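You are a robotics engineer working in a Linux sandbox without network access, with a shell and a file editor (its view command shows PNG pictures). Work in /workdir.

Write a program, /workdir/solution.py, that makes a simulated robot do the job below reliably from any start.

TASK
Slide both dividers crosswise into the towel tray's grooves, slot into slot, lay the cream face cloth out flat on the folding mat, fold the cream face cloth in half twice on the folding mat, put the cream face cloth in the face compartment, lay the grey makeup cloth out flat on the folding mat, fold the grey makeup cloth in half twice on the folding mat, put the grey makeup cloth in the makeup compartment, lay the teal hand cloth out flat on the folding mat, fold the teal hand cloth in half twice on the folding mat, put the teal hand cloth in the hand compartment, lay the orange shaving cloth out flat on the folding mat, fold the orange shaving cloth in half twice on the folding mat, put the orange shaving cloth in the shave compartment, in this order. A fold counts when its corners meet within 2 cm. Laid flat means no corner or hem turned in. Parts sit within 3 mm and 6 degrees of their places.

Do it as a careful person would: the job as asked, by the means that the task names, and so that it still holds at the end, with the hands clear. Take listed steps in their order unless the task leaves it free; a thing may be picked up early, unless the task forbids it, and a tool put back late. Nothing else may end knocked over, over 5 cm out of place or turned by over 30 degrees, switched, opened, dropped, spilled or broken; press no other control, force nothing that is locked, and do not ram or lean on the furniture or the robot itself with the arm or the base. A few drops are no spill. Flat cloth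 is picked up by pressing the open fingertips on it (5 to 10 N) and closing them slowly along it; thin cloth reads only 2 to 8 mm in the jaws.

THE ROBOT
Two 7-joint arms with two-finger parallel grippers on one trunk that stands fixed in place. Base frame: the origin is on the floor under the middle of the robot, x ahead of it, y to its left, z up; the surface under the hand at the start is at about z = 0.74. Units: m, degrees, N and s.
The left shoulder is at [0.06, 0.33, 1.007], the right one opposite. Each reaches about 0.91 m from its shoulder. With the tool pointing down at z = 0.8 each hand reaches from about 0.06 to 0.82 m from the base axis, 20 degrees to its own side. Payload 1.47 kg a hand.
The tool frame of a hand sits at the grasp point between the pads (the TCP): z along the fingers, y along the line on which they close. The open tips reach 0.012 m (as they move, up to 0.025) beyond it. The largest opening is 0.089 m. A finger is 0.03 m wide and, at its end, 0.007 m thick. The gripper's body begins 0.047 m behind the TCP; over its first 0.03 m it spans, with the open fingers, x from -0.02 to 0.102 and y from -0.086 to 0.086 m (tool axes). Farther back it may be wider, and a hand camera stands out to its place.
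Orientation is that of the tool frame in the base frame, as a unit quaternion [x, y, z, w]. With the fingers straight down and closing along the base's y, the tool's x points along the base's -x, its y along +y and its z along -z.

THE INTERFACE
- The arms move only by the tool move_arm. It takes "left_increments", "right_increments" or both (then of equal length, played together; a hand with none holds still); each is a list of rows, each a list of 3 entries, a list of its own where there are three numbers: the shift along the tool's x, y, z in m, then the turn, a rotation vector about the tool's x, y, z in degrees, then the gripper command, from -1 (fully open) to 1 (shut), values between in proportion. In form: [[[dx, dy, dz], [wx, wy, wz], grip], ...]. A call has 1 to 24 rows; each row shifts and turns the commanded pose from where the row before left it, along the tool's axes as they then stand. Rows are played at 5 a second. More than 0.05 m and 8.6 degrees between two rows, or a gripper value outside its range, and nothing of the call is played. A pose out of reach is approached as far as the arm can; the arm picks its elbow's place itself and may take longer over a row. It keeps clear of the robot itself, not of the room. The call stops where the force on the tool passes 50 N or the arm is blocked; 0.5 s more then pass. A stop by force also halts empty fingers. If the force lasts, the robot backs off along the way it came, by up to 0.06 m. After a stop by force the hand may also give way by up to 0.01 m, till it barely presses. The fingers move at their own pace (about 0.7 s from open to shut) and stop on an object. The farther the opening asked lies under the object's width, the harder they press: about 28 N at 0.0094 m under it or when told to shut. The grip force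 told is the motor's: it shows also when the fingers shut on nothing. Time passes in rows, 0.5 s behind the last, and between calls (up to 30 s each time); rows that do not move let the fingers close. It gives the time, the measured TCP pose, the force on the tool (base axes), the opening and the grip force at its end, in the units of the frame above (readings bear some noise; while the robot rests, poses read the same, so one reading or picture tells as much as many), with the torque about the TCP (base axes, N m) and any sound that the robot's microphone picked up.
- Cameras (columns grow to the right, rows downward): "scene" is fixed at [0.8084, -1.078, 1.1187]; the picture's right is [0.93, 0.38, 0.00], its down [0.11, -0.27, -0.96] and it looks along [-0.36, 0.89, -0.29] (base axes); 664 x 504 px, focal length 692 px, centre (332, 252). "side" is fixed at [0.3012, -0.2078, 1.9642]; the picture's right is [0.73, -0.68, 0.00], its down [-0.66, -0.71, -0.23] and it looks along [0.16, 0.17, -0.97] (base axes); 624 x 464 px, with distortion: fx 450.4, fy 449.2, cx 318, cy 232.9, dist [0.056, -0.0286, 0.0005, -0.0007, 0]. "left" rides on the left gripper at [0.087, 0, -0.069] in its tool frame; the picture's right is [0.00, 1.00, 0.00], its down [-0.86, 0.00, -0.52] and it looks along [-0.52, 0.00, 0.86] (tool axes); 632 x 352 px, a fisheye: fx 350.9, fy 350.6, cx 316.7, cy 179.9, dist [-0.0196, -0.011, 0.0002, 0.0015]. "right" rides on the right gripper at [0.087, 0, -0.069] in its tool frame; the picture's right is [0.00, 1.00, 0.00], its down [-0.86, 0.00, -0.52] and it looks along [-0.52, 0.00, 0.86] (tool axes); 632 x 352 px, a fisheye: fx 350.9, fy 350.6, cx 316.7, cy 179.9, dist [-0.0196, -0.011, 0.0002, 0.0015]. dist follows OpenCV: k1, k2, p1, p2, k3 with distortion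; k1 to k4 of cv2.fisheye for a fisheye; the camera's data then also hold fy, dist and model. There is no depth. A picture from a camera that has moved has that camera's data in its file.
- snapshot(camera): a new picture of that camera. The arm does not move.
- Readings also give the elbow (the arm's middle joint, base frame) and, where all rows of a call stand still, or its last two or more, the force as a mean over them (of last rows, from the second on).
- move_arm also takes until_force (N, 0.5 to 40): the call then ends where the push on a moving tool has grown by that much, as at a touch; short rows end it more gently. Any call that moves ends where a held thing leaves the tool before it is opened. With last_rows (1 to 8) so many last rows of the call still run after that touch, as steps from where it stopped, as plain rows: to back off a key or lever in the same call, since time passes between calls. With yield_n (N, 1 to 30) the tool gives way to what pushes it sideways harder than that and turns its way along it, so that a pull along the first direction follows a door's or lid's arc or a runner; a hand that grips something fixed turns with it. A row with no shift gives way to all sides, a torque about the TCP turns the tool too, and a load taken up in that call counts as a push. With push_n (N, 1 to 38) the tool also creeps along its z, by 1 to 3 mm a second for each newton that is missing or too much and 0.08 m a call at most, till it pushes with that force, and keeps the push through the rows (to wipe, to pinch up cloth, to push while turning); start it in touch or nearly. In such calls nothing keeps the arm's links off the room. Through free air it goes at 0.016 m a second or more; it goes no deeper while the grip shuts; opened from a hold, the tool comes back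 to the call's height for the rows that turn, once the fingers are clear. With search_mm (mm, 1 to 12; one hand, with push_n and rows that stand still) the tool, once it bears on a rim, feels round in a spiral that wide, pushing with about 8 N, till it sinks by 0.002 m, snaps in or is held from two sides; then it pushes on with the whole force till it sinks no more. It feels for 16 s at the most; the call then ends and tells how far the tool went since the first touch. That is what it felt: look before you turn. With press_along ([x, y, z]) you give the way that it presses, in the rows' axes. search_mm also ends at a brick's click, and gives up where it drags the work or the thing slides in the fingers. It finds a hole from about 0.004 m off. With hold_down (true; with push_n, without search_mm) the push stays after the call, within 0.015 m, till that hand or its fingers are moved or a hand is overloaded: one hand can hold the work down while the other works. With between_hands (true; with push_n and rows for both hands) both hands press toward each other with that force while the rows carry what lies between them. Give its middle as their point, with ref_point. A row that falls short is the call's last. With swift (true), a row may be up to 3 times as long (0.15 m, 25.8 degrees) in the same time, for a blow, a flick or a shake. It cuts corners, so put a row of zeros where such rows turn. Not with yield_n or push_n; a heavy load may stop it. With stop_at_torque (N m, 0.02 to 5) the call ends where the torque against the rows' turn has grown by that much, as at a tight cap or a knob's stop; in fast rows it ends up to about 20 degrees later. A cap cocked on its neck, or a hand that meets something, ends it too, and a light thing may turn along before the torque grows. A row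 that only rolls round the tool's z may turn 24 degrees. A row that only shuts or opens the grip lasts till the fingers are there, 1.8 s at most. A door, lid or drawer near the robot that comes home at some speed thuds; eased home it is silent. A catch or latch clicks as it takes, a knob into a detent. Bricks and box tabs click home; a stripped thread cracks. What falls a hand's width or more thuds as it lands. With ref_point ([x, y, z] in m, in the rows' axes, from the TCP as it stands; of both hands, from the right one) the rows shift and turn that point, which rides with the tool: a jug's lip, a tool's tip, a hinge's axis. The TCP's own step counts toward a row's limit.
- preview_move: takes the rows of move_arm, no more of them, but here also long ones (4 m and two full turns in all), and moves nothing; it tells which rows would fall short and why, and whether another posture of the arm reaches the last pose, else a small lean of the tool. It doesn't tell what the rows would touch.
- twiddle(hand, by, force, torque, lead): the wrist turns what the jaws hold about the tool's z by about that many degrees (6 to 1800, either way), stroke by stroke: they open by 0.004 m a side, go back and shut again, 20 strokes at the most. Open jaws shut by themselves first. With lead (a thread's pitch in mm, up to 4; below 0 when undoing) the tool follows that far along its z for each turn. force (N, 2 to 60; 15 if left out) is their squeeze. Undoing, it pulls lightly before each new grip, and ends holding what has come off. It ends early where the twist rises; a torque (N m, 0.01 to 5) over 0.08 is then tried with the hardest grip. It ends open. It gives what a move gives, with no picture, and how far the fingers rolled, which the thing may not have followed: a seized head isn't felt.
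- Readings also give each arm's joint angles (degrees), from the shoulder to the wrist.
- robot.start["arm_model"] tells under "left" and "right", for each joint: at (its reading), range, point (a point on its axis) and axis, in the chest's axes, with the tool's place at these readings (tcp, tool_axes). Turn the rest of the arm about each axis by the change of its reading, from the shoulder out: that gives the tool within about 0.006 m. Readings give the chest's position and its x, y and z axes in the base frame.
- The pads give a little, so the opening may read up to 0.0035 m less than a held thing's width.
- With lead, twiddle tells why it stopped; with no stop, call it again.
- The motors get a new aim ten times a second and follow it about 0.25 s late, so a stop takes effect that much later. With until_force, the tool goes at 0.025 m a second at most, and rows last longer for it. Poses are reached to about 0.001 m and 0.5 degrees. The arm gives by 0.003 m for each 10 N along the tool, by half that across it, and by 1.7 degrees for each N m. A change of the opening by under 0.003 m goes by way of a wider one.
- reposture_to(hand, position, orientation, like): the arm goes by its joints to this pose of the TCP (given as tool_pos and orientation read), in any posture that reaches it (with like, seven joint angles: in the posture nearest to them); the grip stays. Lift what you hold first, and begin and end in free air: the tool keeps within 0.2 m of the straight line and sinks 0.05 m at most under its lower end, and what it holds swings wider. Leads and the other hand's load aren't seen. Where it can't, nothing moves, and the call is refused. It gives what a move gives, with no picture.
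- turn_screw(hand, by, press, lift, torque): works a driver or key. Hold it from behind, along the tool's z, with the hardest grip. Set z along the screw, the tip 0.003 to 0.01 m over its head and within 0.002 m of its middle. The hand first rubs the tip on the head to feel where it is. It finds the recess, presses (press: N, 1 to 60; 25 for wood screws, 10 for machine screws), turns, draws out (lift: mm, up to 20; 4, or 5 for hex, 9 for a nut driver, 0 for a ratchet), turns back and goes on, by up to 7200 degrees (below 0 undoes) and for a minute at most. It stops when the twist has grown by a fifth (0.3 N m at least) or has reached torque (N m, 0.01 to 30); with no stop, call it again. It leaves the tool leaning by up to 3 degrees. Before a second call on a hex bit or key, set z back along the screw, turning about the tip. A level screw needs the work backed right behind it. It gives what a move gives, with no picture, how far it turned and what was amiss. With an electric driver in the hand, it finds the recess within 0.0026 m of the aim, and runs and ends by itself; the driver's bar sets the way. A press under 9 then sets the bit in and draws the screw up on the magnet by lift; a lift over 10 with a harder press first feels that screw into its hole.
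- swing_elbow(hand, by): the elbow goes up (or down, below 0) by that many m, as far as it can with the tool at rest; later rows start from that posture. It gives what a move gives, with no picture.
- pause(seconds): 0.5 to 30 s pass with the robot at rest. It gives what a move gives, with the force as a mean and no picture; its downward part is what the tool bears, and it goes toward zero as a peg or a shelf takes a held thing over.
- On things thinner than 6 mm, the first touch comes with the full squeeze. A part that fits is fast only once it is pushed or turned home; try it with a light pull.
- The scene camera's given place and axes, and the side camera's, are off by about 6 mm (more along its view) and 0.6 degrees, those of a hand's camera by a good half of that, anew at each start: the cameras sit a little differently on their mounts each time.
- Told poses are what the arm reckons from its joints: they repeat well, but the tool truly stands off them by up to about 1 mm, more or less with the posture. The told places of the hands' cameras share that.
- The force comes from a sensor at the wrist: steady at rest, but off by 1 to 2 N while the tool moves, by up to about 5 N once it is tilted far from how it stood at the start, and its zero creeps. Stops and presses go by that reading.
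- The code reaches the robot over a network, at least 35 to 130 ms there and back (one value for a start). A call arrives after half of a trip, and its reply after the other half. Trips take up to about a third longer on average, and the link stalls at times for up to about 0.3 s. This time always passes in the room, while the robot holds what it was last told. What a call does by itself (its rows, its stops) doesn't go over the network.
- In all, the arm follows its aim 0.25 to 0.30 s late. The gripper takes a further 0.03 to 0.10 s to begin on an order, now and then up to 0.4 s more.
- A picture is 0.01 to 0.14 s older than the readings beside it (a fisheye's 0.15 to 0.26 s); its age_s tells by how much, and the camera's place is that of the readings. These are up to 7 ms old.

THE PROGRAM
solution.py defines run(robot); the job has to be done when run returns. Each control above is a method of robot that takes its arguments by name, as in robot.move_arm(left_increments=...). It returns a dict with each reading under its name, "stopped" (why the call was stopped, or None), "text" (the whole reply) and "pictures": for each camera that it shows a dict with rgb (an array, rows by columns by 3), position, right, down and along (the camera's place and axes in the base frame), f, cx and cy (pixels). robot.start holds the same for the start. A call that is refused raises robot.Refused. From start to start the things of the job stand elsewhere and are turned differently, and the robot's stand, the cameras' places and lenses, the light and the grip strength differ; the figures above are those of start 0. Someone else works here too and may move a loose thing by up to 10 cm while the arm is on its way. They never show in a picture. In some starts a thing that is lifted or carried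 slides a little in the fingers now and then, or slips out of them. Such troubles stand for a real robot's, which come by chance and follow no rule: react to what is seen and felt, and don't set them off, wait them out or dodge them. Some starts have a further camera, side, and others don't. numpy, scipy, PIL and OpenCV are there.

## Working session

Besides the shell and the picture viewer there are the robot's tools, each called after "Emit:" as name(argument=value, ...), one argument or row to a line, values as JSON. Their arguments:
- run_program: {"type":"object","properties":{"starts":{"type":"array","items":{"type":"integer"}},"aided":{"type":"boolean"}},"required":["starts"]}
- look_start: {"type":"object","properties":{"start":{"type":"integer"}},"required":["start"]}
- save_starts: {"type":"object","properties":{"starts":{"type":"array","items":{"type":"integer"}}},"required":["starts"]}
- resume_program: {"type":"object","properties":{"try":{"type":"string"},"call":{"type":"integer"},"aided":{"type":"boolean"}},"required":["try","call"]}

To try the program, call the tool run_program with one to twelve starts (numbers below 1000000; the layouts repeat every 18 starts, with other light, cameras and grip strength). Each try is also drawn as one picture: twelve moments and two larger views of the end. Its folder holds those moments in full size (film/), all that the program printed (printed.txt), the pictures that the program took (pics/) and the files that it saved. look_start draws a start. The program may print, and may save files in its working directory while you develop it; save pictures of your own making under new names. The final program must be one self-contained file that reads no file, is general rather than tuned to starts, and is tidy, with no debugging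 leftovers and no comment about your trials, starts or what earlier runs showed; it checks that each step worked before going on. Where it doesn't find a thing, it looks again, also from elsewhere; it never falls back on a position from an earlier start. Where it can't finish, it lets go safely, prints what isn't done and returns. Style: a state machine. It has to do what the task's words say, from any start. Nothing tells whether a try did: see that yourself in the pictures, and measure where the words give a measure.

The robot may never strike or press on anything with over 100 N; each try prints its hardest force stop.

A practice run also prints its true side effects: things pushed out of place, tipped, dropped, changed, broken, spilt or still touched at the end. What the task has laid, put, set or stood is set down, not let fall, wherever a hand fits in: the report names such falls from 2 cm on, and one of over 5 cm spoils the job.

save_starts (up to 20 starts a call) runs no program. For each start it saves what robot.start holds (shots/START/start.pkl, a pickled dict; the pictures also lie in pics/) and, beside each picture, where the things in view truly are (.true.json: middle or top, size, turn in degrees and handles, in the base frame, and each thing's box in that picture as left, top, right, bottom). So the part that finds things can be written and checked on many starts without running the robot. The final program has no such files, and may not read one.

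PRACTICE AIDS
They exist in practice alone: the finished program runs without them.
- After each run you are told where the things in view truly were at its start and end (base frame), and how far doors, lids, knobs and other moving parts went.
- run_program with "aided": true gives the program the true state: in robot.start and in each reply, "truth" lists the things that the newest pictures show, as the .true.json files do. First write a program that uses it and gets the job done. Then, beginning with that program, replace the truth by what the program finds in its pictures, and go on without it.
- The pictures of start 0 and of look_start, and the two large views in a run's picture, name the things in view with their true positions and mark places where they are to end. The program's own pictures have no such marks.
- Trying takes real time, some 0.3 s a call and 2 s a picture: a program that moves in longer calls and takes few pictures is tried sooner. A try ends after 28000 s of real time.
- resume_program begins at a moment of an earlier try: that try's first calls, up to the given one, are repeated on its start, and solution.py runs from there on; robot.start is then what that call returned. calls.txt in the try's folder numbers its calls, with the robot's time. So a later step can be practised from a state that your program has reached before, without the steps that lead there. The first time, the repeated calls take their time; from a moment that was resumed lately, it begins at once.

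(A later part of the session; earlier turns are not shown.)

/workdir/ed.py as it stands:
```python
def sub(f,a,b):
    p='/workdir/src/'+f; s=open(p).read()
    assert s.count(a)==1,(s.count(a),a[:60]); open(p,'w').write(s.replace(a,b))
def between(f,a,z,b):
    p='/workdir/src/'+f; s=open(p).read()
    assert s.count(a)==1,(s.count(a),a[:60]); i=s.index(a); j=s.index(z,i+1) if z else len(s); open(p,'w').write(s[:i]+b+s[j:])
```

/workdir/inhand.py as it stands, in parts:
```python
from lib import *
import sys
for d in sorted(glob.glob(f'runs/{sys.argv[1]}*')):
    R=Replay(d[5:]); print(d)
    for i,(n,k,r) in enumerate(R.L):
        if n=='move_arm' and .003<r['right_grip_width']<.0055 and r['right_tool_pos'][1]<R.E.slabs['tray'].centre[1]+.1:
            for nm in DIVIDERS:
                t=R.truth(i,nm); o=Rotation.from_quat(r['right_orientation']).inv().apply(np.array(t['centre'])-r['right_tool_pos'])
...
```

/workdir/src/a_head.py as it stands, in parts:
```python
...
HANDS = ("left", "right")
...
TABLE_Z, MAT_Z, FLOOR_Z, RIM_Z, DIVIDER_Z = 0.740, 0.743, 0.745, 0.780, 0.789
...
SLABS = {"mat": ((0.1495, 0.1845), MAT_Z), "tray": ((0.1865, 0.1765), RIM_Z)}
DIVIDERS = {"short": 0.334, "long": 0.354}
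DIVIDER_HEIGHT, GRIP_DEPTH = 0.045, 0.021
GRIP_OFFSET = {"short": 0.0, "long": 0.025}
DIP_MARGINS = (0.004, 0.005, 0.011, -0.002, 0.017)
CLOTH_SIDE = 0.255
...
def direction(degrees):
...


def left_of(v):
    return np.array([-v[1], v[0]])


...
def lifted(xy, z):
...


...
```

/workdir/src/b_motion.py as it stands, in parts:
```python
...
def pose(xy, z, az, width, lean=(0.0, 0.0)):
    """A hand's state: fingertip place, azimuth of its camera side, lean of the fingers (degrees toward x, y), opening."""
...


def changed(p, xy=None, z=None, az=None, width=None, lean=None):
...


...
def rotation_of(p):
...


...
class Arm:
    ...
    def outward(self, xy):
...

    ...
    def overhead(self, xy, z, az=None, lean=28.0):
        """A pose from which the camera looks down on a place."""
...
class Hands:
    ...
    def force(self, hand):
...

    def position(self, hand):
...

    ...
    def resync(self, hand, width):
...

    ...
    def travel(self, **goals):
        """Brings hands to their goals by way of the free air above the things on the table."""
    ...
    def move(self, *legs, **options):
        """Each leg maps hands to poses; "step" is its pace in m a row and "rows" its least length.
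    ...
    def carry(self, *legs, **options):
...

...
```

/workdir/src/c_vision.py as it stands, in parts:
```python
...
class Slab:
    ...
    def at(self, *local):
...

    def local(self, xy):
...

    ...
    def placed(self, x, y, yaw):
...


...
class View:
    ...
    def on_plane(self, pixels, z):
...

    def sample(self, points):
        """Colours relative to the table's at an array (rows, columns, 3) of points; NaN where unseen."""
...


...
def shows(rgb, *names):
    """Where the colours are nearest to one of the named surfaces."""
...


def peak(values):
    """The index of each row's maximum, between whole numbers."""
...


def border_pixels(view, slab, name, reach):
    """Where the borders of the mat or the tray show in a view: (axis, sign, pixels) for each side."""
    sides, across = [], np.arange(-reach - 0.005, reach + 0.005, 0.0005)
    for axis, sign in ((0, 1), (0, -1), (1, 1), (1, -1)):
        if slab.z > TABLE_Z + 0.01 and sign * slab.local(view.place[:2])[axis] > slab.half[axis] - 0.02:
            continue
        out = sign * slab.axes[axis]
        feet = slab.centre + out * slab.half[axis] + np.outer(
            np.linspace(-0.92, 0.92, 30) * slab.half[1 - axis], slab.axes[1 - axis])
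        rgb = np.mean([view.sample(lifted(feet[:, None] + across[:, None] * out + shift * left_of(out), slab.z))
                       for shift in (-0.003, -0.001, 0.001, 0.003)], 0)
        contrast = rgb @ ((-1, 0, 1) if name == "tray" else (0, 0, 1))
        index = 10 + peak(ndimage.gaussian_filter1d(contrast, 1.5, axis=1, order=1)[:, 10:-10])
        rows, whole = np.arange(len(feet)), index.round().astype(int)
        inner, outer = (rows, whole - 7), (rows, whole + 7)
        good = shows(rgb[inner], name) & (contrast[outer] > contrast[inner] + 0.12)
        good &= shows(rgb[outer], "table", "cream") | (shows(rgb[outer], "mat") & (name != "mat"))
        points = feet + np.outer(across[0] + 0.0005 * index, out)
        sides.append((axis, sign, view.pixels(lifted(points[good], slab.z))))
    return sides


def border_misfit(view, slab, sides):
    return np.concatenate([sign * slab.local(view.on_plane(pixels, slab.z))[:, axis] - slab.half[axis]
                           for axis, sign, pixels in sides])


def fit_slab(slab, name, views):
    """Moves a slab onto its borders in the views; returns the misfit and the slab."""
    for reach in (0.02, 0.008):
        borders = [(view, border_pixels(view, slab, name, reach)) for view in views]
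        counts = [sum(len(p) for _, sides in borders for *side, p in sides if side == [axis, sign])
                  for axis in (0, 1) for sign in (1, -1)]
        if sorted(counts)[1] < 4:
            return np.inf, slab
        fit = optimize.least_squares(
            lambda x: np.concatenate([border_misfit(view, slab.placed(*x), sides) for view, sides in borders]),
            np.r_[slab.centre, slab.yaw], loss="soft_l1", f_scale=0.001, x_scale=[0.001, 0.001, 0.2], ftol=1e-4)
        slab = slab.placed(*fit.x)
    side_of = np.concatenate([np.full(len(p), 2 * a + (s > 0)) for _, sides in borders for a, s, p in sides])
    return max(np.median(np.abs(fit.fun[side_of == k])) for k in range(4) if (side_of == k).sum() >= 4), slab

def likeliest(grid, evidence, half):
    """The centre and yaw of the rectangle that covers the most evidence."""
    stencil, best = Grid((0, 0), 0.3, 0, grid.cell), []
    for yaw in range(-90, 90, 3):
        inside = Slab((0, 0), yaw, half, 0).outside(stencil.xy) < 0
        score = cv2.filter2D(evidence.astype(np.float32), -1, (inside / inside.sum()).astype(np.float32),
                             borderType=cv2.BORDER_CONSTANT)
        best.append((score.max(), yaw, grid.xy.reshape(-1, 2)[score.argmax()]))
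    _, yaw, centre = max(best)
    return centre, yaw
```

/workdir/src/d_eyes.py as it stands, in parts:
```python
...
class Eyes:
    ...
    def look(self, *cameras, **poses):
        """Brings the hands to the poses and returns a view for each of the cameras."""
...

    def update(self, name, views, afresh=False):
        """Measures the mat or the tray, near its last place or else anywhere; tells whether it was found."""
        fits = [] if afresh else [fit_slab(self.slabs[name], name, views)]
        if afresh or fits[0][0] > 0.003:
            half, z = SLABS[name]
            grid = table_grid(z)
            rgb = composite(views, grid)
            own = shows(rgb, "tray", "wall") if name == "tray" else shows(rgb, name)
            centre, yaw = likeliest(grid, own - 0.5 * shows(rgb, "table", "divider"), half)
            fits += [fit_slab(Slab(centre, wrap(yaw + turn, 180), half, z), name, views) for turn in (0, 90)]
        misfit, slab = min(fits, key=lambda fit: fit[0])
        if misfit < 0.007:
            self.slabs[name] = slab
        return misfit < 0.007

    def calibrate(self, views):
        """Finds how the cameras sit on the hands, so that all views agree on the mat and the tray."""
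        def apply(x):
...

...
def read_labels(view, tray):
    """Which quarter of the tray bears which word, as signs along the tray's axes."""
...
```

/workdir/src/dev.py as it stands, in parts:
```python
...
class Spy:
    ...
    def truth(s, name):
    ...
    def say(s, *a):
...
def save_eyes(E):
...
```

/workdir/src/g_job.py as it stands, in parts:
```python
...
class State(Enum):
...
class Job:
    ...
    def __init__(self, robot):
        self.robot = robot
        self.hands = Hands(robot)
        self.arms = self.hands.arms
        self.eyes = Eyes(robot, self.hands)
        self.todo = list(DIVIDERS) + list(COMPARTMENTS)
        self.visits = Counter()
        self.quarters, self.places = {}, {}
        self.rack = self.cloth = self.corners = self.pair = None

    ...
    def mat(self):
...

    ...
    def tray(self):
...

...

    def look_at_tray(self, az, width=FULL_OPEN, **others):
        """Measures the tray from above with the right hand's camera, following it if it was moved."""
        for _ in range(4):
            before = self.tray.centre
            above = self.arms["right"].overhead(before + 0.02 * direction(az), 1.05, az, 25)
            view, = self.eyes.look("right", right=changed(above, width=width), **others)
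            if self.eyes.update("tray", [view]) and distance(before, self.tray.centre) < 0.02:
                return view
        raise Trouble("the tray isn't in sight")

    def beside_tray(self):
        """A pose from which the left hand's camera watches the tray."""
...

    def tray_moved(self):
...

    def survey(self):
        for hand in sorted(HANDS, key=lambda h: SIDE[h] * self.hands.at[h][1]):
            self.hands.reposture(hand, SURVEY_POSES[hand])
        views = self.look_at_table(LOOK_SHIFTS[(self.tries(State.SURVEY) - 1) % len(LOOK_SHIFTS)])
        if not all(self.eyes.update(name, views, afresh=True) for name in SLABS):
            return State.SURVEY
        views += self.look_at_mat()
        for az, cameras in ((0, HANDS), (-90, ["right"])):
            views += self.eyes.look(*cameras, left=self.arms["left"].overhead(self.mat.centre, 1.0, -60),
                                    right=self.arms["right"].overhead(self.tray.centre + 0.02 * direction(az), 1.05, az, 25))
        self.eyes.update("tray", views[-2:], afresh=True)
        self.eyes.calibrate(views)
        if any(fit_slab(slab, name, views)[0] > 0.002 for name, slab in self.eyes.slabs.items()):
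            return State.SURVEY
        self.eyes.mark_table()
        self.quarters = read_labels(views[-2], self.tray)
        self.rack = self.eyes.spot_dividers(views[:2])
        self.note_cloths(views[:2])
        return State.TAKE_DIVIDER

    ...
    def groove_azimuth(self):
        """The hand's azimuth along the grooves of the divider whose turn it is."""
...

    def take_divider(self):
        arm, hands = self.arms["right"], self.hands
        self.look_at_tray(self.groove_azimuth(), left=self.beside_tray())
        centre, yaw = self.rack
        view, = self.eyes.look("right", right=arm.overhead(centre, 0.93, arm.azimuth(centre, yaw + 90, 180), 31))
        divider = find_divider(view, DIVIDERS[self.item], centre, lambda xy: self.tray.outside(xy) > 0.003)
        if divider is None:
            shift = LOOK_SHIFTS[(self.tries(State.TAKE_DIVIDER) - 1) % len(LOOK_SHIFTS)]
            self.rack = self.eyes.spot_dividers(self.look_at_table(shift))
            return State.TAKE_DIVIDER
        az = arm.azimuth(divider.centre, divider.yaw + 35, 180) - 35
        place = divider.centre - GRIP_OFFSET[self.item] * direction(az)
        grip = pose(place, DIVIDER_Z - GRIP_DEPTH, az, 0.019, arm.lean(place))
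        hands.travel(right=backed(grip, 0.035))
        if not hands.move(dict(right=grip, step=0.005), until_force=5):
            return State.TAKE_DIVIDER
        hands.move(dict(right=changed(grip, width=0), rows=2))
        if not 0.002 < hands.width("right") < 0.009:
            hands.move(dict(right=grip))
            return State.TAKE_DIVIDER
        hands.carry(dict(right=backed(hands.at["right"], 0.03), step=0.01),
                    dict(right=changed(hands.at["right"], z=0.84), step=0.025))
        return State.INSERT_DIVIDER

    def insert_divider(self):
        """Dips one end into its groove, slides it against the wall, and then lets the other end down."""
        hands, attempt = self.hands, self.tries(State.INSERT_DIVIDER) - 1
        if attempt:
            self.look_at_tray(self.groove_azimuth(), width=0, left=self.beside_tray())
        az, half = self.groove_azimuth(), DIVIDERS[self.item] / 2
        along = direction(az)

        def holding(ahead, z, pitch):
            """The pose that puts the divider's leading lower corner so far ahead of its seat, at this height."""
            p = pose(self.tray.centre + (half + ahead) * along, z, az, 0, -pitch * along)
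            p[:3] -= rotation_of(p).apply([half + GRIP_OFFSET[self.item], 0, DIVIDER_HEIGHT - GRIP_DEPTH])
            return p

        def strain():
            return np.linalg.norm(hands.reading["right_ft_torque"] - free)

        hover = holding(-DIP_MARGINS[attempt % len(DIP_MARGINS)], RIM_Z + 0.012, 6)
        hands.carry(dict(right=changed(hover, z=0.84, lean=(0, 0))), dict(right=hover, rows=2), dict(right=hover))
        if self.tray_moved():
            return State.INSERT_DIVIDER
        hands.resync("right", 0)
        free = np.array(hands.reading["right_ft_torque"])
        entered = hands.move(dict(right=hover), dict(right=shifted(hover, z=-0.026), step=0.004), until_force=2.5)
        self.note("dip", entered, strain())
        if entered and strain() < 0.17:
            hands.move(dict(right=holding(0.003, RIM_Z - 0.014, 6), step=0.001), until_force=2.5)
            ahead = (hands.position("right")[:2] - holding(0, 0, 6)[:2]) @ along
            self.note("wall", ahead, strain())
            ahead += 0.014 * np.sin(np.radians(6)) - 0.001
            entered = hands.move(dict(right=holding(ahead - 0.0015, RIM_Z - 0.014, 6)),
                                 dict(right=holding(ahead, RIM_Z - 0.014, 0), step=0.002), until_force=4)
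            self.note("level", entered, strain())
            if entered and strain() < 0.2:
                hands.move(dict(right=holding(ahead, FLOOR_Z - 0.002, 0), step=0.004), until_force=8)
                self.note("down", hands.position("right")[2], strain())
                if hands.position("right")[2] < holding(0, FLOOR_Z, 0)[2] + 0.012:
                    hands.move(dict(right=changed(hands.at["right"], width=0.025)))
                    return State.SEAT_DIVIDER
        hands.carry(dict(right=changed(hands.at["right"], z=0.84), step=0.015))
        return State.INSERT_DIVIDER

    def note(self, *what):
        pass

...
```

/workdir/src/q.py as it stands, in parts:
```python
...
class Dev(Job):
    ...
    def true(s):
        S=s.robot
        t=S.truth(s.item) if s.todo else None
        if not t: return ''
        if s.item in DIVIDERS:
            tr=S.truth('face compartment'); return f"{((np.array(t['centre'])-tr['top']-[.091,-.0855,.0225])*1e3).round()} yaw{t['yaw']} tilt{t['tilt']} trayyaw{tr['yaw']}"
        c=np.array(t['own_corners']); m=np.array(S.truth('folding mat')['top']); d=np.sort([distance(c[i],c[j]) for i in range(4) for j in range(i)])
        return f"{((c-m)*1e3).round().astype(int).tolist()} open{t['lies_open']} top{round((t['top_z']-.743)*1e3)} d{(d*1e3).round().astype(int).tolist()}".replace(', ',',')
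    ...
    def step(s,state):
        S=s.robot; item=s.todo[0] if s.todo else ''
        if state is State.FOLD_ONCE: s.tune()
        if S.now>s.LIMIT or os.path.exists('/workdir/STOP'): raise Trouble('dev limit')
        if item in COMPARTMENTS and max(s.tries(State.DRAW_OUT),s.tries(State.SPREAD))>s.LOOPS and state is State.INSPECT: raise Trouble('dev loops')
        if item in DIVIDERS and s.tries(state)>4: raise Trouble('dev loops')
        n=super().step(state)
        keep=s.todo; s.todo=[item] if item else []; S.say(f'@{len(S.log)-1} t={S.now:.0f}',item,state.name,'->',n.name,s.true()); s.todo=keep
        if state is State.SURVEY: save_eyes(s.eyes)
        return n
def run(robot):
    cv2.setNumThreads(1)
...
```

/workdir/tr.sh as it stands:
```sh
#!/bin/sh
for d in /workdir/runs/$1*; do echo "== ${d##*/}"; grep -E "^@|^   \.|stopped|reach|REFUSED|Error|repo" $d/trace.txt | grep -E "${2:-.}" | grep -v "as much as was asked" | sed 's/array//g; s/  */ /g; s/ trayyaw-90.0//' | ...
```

```bash
cd /workdir
python - <<'E'
from ed import *
between('c_vision.py','def border_pixels','def likeliest','''def border_pixels(view, slab, name, reach):
    """Where the borders of the mat or the tray show in a view: (axis, sign, height, pixels) for each side."""
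    sides, across = [], np.arange(-reach - 0.005, reach + 0.005, 0.0005)
    for axis, sign in ((0, 1), (0, -1), (1, 1), (1, -1)):
        z = TABLE_Z if sign * slab.local(view.place[:2])[axis] > slab.half[axis] else slab.z
        out = sign * slab.axes[axis]
        feet = slab.centre + out * slab.half[axis] + np.outer(
            np.linspace(-0.92, 0.92, 30) * slab.half[1 - axis], slab.axes[1 - axis])
        rgb = np.mean([view.sample(lifted(feet[:, None] + across[:, None] * out + shift * left_of(out), z))
                       for shift in (-0.003, -0.001, 0.001, 0.003)], 0)
        contrast = rgb @ ((-1, 0, 1) if name == "tray" else (0, 0, 1))
        index = 10 + peak(ndimage.gaussian_filter1d(contrast, 1.5, axis=1, order=1)[:, 10:-10])
        rows, whole = np.arange(len(feet)), index.round().astype(int)
        inner, outer = (rows, whole - 7), (rows, whole + 7)
        good = shows(rgb[inner], *SURFACES[name]) & (contrast[outer] > contrast[inner] + 0.12)
        good &= shows(rgb[outer], "table", "cream") | (shows(rgb[outer], "mat") & (name != "mat"))
        points = feet + np.outer(across[0] + 0.0005 * index, out)
        sides.append((axis, sign, z, view.pixels(lifted(points[good], z))))
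    return sides


def border_misfit(view, slab, sides):
    return np.concatenate([sign * slab.local(view.on_plane(pixels, z))[:, axis] - slab.half[axis]
                           for axis, sign, z, pixels in sides])


def fit_slab(slab, name, views):
    """Moves a slab onto its borders in the views; returns the misfit of its worst side, and the slab."""
    for reach in (0.02, 0.008):
        borders = [(view, border_pixels(view, slab, name, reach)) for view in views]
        side_of = np.concatenate([np.full(len(side[3]), k) for _, sides in borders for k, side in enumerate(sides)])
        seen = np.flatnonzero(np.bincount(side_of, minlength=4) >= 4)
        if len(seen) < 3:
            return np.inf, slab
        fit = optimize.least_squares(
            lambda x: np.concatenate([border_misfit(view, slab.placed(*x), sides) for view, sides in borders]),
            np.r_[slab.centre, slab.yaw], loss="soft_l1", f_scale=0.001, x_scale=[0.001, 0.001, 0.2], ftol=1e-4)
        slab = slab.placed(*fit.x)
    return max(np.median(np.abs(fit.fun[side_of == k])) for k in seen), slab


''')
sub('a_head.py','DIVIDERS =','SURFACES = {"mat": ("mat",), "tray": ("tray", "wall")}\nDIVIDERS =')
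sub('d_eyes.py','''            own = shows(rgb, "tray", "wall") if name == "tray" else shows(rgb, name)
            centre, yaw = likeliest(grid, own - 0.5''','''            centre, yaw = likeliest(grid, shows(rgb, *SURFACES[name]) - 0.5''')
sub('a_head.py','DIP_MARGINS = (0.004, 0.005, 0.011, -0.002, 0.017)','DIP_OFFSETS = ((-0.0025, 0.0), (-0.0025, 0.003), (-0.0025, -0.003), (0.001, 0.0), (-0.006, 0.0))')
between('g_job.py','        for az, cameras in ((0','        self.eyes.mark_table','''        views += self.eyes.look(*HANDS, left=self.arms["left"].overhead(self.mat.centre, 1.0, -80),
                                right=self.above_tray(-90))
        views += self.eyes.look("right", left=self.beside_tray(), right=self.above_tray(0))
        for az in (90, 150 + self.arms["right"].outward(self.tray.centre)):
            views += self.eyes.look("right", right=self.above_tray(az))
        self.eyes.update("tray", views[-4:], afresh=True)
        self.eyes.calibrate(views)
        if any(fit_slab(slab, name, views)[0] > 0.003 for name, slab in self.eyes.slabs.items()):
            return State.SURVEY
''')
sub('g_job.py','read_labels(views[-2]','read_labels(views[-3]')
sub('g_job.py','''            above = self.arms["right"].overhead(before + 0.02 * direction(az), 1.05, az, 25)
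            view, = self.eyes.look("right", right=changed(above, width=width), **others)
''','''            view, = self.eyes.look("right", right=changed(self.above_tray(az), width=width), **others)
''')
sub('g_job.py','''    def look_at_tray(''','''    def above_tray(self, az):
        return self.arms["right"].overhead(self.tray.centre + 0.02 * direction(az), 1.04, az, 25)

    def look_at_tray(''')
between('g_job.py','    def insert_divider','    def note(','''    def insert_divider(self):
        """Dips one end into its groove, slides it against the wall, and then lets the other end down."""
        hands, az, half = self.hands, self.groove_azimuth(), DIVIDERS[self.item] / 2
        along, across = direction(az), direction(az + 90)
        ahead, aside = DIP_OFFSETS[self.jams % len(DIP_OFFSETS)]

        def holding(ahead, z, pitch):
            """The pose that puts the divider's leading lower corner so far ahead of its seat, at this height."""
            p = pose(self.tray.centre + (half + ahead) * along + aside * across, z, az, 0, -pitch * along)
            p[:3] -= rotation_of(p).apply([half + GRIP_OFFSET[self.item], 0, DIVIDER_HEIGHT - GRIP_DEPTH])
            return changed(p, lean=-(pitch + self.pivoted) * along)

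        def jammed(pitch):
            """Draws the divider out again; where it jammed, it has pivoted in the fingers to the given pitch."""
            self.jams, self.pivoted = self.jams + 1, -hands.at["right"][4:6] @ along - pitch
            hands.carry(dict(right=changed(hands.at["right"], z=0.84), step=0.015))
            return State.INSERT_DIVIDER

        hover, dipped = holding(ahead, RIM_Z + 0.014, 5), RIM_Z - 0.02
        hands.carry(dict(right=hover), dict(right=hover))
        if self.tray_moved():
            self.look_at_tray(az, width=0)
            hands.travel(left=self.beside_tray())
            return State.INSERT_DIVIDER
        hands.resync("right", 0)
        free = np.array(hands.reading["right_ft_torque"])
        entered = hands.move(dict(right=hover), dict(right=holding(ahead, dipped, 5), step=0.005), until_force=5)
        torque = hands.reading["right_ft_torque"] - free
        self.note("dip", entered, torque[:2] @ across, torque[2])
        if not entered or torque[:2] @ across < -0.2:
            return jammed(-2 * entered)
        aside += 0.001 * torque[2] / half
        hands.move(dict(right=holding(ahead + 0.001, dipped, 5)), dict(right=holding(ahead + 0.007, dipped, 5), step=0.001),
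                   until_force=2.5)
        ahead = (hands.position("right")[:2] - holding(0, 0, 5)[:2]) @ along
        self.note("wall", ahead, hands.force("right"))
        entered = hands.move(dict(right=holding(ahead - 0.0007, dipped, 5)),
                             dict(right=holding(ahead + 0.001, dipped, 0), step=0.003), until_force=6)
        self.note("level", entered, hands.reading["right_ft_torque"] - free)
        if not entered:
            return jammed(6)
        hands.move(dict(right=holding(ahead + 0.001, FLOOR_Z - 0.001, 0), step=0.004), until_force=8)
        self.note("down", hands.position("right")[2], hands.reading["right_ft_torque"] - free)
        hands.move(dict(right=changed(hands.at["right"], width=0.02)))
        return State.SEAT_DIVIDER

''')
sub('g_job.py','''        return State.INSERT_DIVIDER

    def insert_divider''','''        self.jams = self.pivoted = 0
        return State.INSERT_DIVIDER

    def insert_divider''')
sub('g_job.py','''        self.rack = self.cloth''','''        self.jams = self.pivoted = 0
        self.rack = self.cloth''')
sub('q.py',"[.091,-.0855,.0225])*1e3).round()","[.0905,-.0855,.0225])*1e3).round(1)")
sub('q.py',"        if state is State.SURVEY: save_eyes(s.eyes)","""        if state is State.SURVEY:
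            save_eyes(s.eyes); t=S.truth('folding mat')
            if t: S.say('   . cal',*[(((s.eyes.slabs[n].centre-t['top'][:2]-o)*1e3).round(1),round(s.eyes.slabs[n].yaw,2)) for n,o in (('mat',0),('tray',[.065,-.39]))])""")
E
sed -i 's/|repo//' tr.sh; ./b.sh x1
```

```text
(no output)
```

Emit:
run_program(
  starts=[2006,2009],
  aided=true,
)

```text
start 2006: the program ran to its end; ended at 80 s after 52 calls; force stops 0; side effects: none; picture: runs/015_start2006/film.png
truly, at the start (base frame, m): short tray divider middle [0.745, -0.37, 0.766], turned -90.0 degrees; long tray divider middle [0.785, -0.37, 0.766], turned -90.0 degrees; cream face cloth middle [0.424, 0.329, 0.76], its own corners [[0.344, 0.283, 0.743], [0.433, 0.289, 0.743], [0.507, 0.273, 0.743], [0.39, 0.455, 0.749]], 38% lying open; folding mat top [0.465, 0.05, 0.743], turned -90.0 degrees; face compartment top [0.439, -0.255, 0.745], turned -90.0 degrees; grey makeup cloth middle [0.754, 0.41, 0.76], its own corners [[0.81, 0.337, 0.743], [0.792, 0.43, 0.742], [0.795, 0.499, 0.746], [0.633, 0.362, 0.749]], 37% lying open; makeup compartment top [0.439, -0.426, 0.745], turned -90.0 degrees; teal hand cloth middle [0.738, 0.182, 0.764], its own corners [[0.815, 0.28, 0.745], [0.811, 0.2, 0.743], [0.629, 0.15, 0.743], [0.691, 0.246, 0.743]], 26% lying open; hand compartment top [0.62, -0.255, 0.745], turned -90.0 degrees; orange shaving cloth middle [0.696, -0.061, 0.759], its own corners [[0.635, 0.019, 0.743], [0.651, -0.076, 0.743], [0.65, -0.151, 0.745], [0.822, -0.018, 0.749]], 39% lying open; shave compartment top [0.62, -0.426, 0.745], turned -90.0 degrees; bamboo towel tray middle [0.53, -0.34, 0.76], turned -90.0 degrees
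truly, at the end (base frame, m): short tray divider middle [0.525, -0.341, 0.785], turned -88.0 degrees; long tray divider middle [0.785, -0.37, 0.766], turned -90.0 degrees; cream face cloth middle [0.424, 0.329, 0.76], its own corners [[0.344, 0.283, 0.743], [0.433, 0.289, 0.743], [0.507, 0.273, 0.743], [0.39, 0.455, 0.749]], 38% lying open; folding mat top [0.465, 0.05, 0.743], turned -90.0 degrees; face compartment top [0.439, -0.26, 0.745], turned -90.0 degrees; grey makeup cloth middle [0.754, 0.41, 0.76], its own corners [[0.81, 0.337, 0.743], [0.792, 0.43, 0.742], [0.795, 0.499, 0.746], [0.633, 0.362, 0.749]], 37% lying open; makeup compartment top [0.439, -0.431, 0.745], turned -90.0 degrees; teal hand cloth middle [0.738, 0.182, 0.764], its own corners [[0.815, 0.28, 0.745], [0.811, 0.2, 0.743], [0.629, 0.15, 0.743], [0.691, 0.246, 0.743]], 26% lying open; hand compartment top [0.62, -0.26, 0.745], turned -90.0 degrees; orange shaving cloth middle [0.696, -0.061, 0.759], its own corners [[0.635, 0.019, 0.743], [0.651, -0.076, 0.743], [0.65, -0.151, 0.745], [0.822, -0.018, 0.749]], 39% lying open; shave compartment top [0.62, -0.431, 0.745], turned -90.0 degrees; bamboo towel tray middle [0.53, -0.346, 0.76], turned -90.0 degrees
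Not done: short, long, cream - dev loops
wall 119 began 16:33:39

start 2009: the program ran to its end; ended at 78 s after 53 calls; force stops 0; side effects: none; picture: runs/015_start2009/film.png
truly, at the start (base frame, m): short tray divider middle [0.645, -0.27, 0.766], turned -90.0 degrees; long tray divider middle [0.685, -0.27, 0.766], turned -90.0 degrees; cream face cloth middle [0.336, 0.432, 0.759], its own corners [[0.27, 0.365, 0.743], [0.356, 0.397, 0.742], [0.433, 0.41, 0.745], [0.274, 0.548, 0.75]], 36% lying open; folding mat top [0.365, 0.15, 0.743], turned -90.0 degrees; face compartment top [0.34, -0.155, 0.745], turned -90.0 degrees; grey makeup cloth middle [0.648, 0.498, 0.76], its own corners [[0.701, 0.423, 0.743], [0.687, 0.515, 0.743], [0.69, 0.585, 0.748], [0.531, 0.451, 0.749]], 37% lying open; makeup compartment top [0.34, -0.325, 0.745], turned -90.0 degrees; teal hand cloth middle [0.633, 0.289, 0.762], its own corners [[0.635, 0.364, 0.746], [0.694, 0.279, 0.743], [0.502, 0.245, 0.749], [0.71, 0.31, 0.77]], 25% lying open; hand compartment top [0.521, -0.155, 0.745], turned -90.0 degrees; orange shaving cloth middle [0.596, 0.04, 0.759], its own corners [[0.535, 0.119, 0.743], [0.551, 0.024, 0.743], [0.55, -0.051, 0.745], [0.722, 0.082, 0.749]], 39% lying open; shave compartment top [0.521, -0.325, 0.745], turned -90.0 degrees; bamboo towel tray middle [0.43, -0.24, 0.76], turned -90.0 degrees
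truly, at the end (base frame, m): short tray divider middle [0.426, -0.232, 0.785], turned -87.0 degrees; long tray divider middle [0.685, -0.27, 0.766], turned -90.0 degrees; cream face cloth middle [0.336, 0.432, 0.759], its own corners [[0.27, 0.365, 0.743], [0.356, 0.397, 0.742], [0.433, 0.41, 0.745], [0.274, 0.548, 0.75]], 36% lying open; folding mat top [0.365, 0.15, 0.743], turned -90.0 degrees; face compartment top [0.34, -0.158, 0.745], turned -90.0 degrees; grey makeup cloth middle [0.648, 0.498, 0.76], its own corners [[0.701, 0.423, 0.743], [0.687, 0.515, 0.743], [0.69, 0.585, 0.748], [0.531, 0.451, 0.749]], 37% lying open; makeup compartment top [0.34, -0.329, 0.745], turned -90.0 degrees; teal hand cloth middle [0.633, 0.289, 0.762], its own corners [[0.635, 0.364, 0.746], [0.694, 0.279, 0.743], [0.502, 0.245, 0.749], [0.71, 0.31, 0.77]], 25% lying open; hand compartment top [0.521, -0.158, 0.745], turned -90.0 degrees; orange shaving cloth middle [0.596, 0.04, 0.759], its own corners [[0.535, 0.119, 0.743], [0.551, 0.024, 0.743], [0.55, -0.051, 0.745], [0.722, 0.082, 0.749]], 39% lying open; shave compartment top [0.521, -0.329, 0.745], turned -90.0 degrees; bamboo towel tray middle [0.43, -0.243, 0.76], turned -90.0 degrees
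Not done: short, long, cream - dev loops
wall 123 began 16:33:40
```

```bash
cd /workdir; ./tr.sh 015
```

```text
== 015_start2006
@17 t=23 short SURVEY -> TAKE_DIVIDER [215.5 -29.5 -1.5] yaw-90.0 tilt0
 . cal (([-2.5, 1.2]), 0.17) (([-1.2, 0.5]), 0.22)
@25 t=42 short TAKE_DIVIDER -> INSERT_DIVIDER [215.5 -29.5 69.5] yaw-90.0 tilt0
 . dip True 0.0098 0.13 | [-1.5 0.5 29.5] yaw-90.0 tilt5
 . wall 0.0008 [ 0. -0.1 -0.8] | [-0.5 -1.5 17.5] yaw-90.0 tilt6
 . level False [ 0.06 0. -0.04] | [ 0.5 0.5 17.5] yaw-90.0 tilt6
@31 t=53 short INSERT_DIVIDER -> INSERT_DIVIDER [-0.5 -0.5 59.5] yaw-90.0 tilt5
 . dip True 0.2898 0.02 | [ 3.5 6.5 19.5] yaw-90.0 tilt6
 . wall -0.0021 [0.3 0.7 0.6] | [ 2.5 6.5 18.5] yaw-90.0 tilt6
 . level False [-0.22 0. 0.03] | [ 2.5 6.5 18.5] yaw-90.0 tilt6
@37 t=60 short INSERT_DIVIDER -> INSERT_DIVIDER [ 2.5 7.5 59.5] yaw-90.0 tilt6
 . dip True 0.2101 0.03 | [-3.5 6.5 18.5] yaw-90.0 tilt6
 . wall -0.0014 [ 0.1 -0.7 0.5] | [-3.5 6.5 18.5] yaw-90.0 tilt6
 . level False [0.2 0.04 0.07] | [-3.5 7.5 18.5] yaw-90.0 tilt6
@43 t=67 short INSERT_DIVIDER -> INSERT_DIVIDER [-3.5 7.5 59.5] yaw-90.0 tilt6
 . dip False -0.03 0.0 | [-0.5 3.5 17.5] yaw-89.0 tilt6
@47 t=72 short INSERT_DIVIDER -> INSERT_DIVIDER [-0.5 3.5 56.5] yaw-89.0 tilt6
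 . dip False 0.0898 0.0 | [-1.5 10.5 18.5] yaw-89.0 tilt6
@51 t=77 short INSERT_DIVIDER -> INSERT_DIVIDER [-1.5 11.5 57.5] yaw-89.0 tilt6
== 015_start2009
@17 t=23 short SURVEY -> TAKE_DIVIDER [214.5 -29.5 -1.5] yaw-90.0 tilt0
 . cal (([-2. , 0.4]), 0.03) (([-1.7, 0. ]), 0.06)
@25 t=42 short TAKE_DIVIDER -> INSERT_DIVIDER [212.5 -29.5 70.5] yaw-90.0 tilt0
 . dip True -0.0099 0.0 | [-1.5 1.5 30.5] yaw-89.0 tilt5
 . wall 0.0002 [ 0.4 0.4 -0.7] | [-2.5 -0.5 30.5] yaw-89.0 tilt5
 . level False [-0.21 -0.06 0. ] | [-0.5 1.5 17.5] yaw-90.0 tilt6
@31 t=52 short INSERT_DIVIDER -> INSERT_DIVIDER [-1.5 1.5 71.5] yaw-90.0 tilt6
@36 t=56 short INSERT_DIVIDER -> INSERT_DIVIDER [ -2.5 21.5 271.5] yaw-90.0 tilt19
@41 t=61 short INSERT_DIVIDER -> INSERT_DIVIDER [ -1.5 20.5 270.5] yaw-90.0 tilt20
 . dip True -0.0601 -0.15 | [ 1.5 0.5 29.5] yaw-90.0 tilt5
 . wall 0.0016 [-0.4 0. -0.5] | [-0.5 -0.5 29.5] yaw-90.0 tilt5
 . level False [ 0.08 -0.02 0.05] | [-0.5 1.5 17.5] yaw-90.0 tilt6
@47 t=71 short INSERT_DIVIDER -> INSERT_DIVIDER [-0.5 1.5 71.5] yaw-90.0 tilt6
@52 t=75 short INSERT_DIVIDER -> INSERT_DIVIDER [ -2.5 22.5 271.5] yaw-90.0 tilt14
```

```bash
cd /workdir; ls; wc -l src/*
```

```text
b.sh
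counter
ed.py
inhand.py
lib.py
load.txt
mont.py
pics
pics.py
runs
shots
solution.py
src
start0
t1.py
t2.py
t3.py
t4.py
t5.py
t6.py
tr.sh
tt.py
v
   72 src/a_head.py
  200 src/b_motion.py
   64 src/base0.py
  187 src/c_vision.py
  171 src/d_eyes.py
   32 src/dev.py
   54 src/e_outline.py
  538 src/g_job.py
   43 src/kin.py
   12 src/p1.py
   34 src/p2.py
   65 src/p3.py
   38 src/p4.py
   24 src/p5.py
   42 src/p6.py
   19 src/p7.py
   22 src/p8.py
   34 src/q.py
    3 src/x1.py
 1654 total
```

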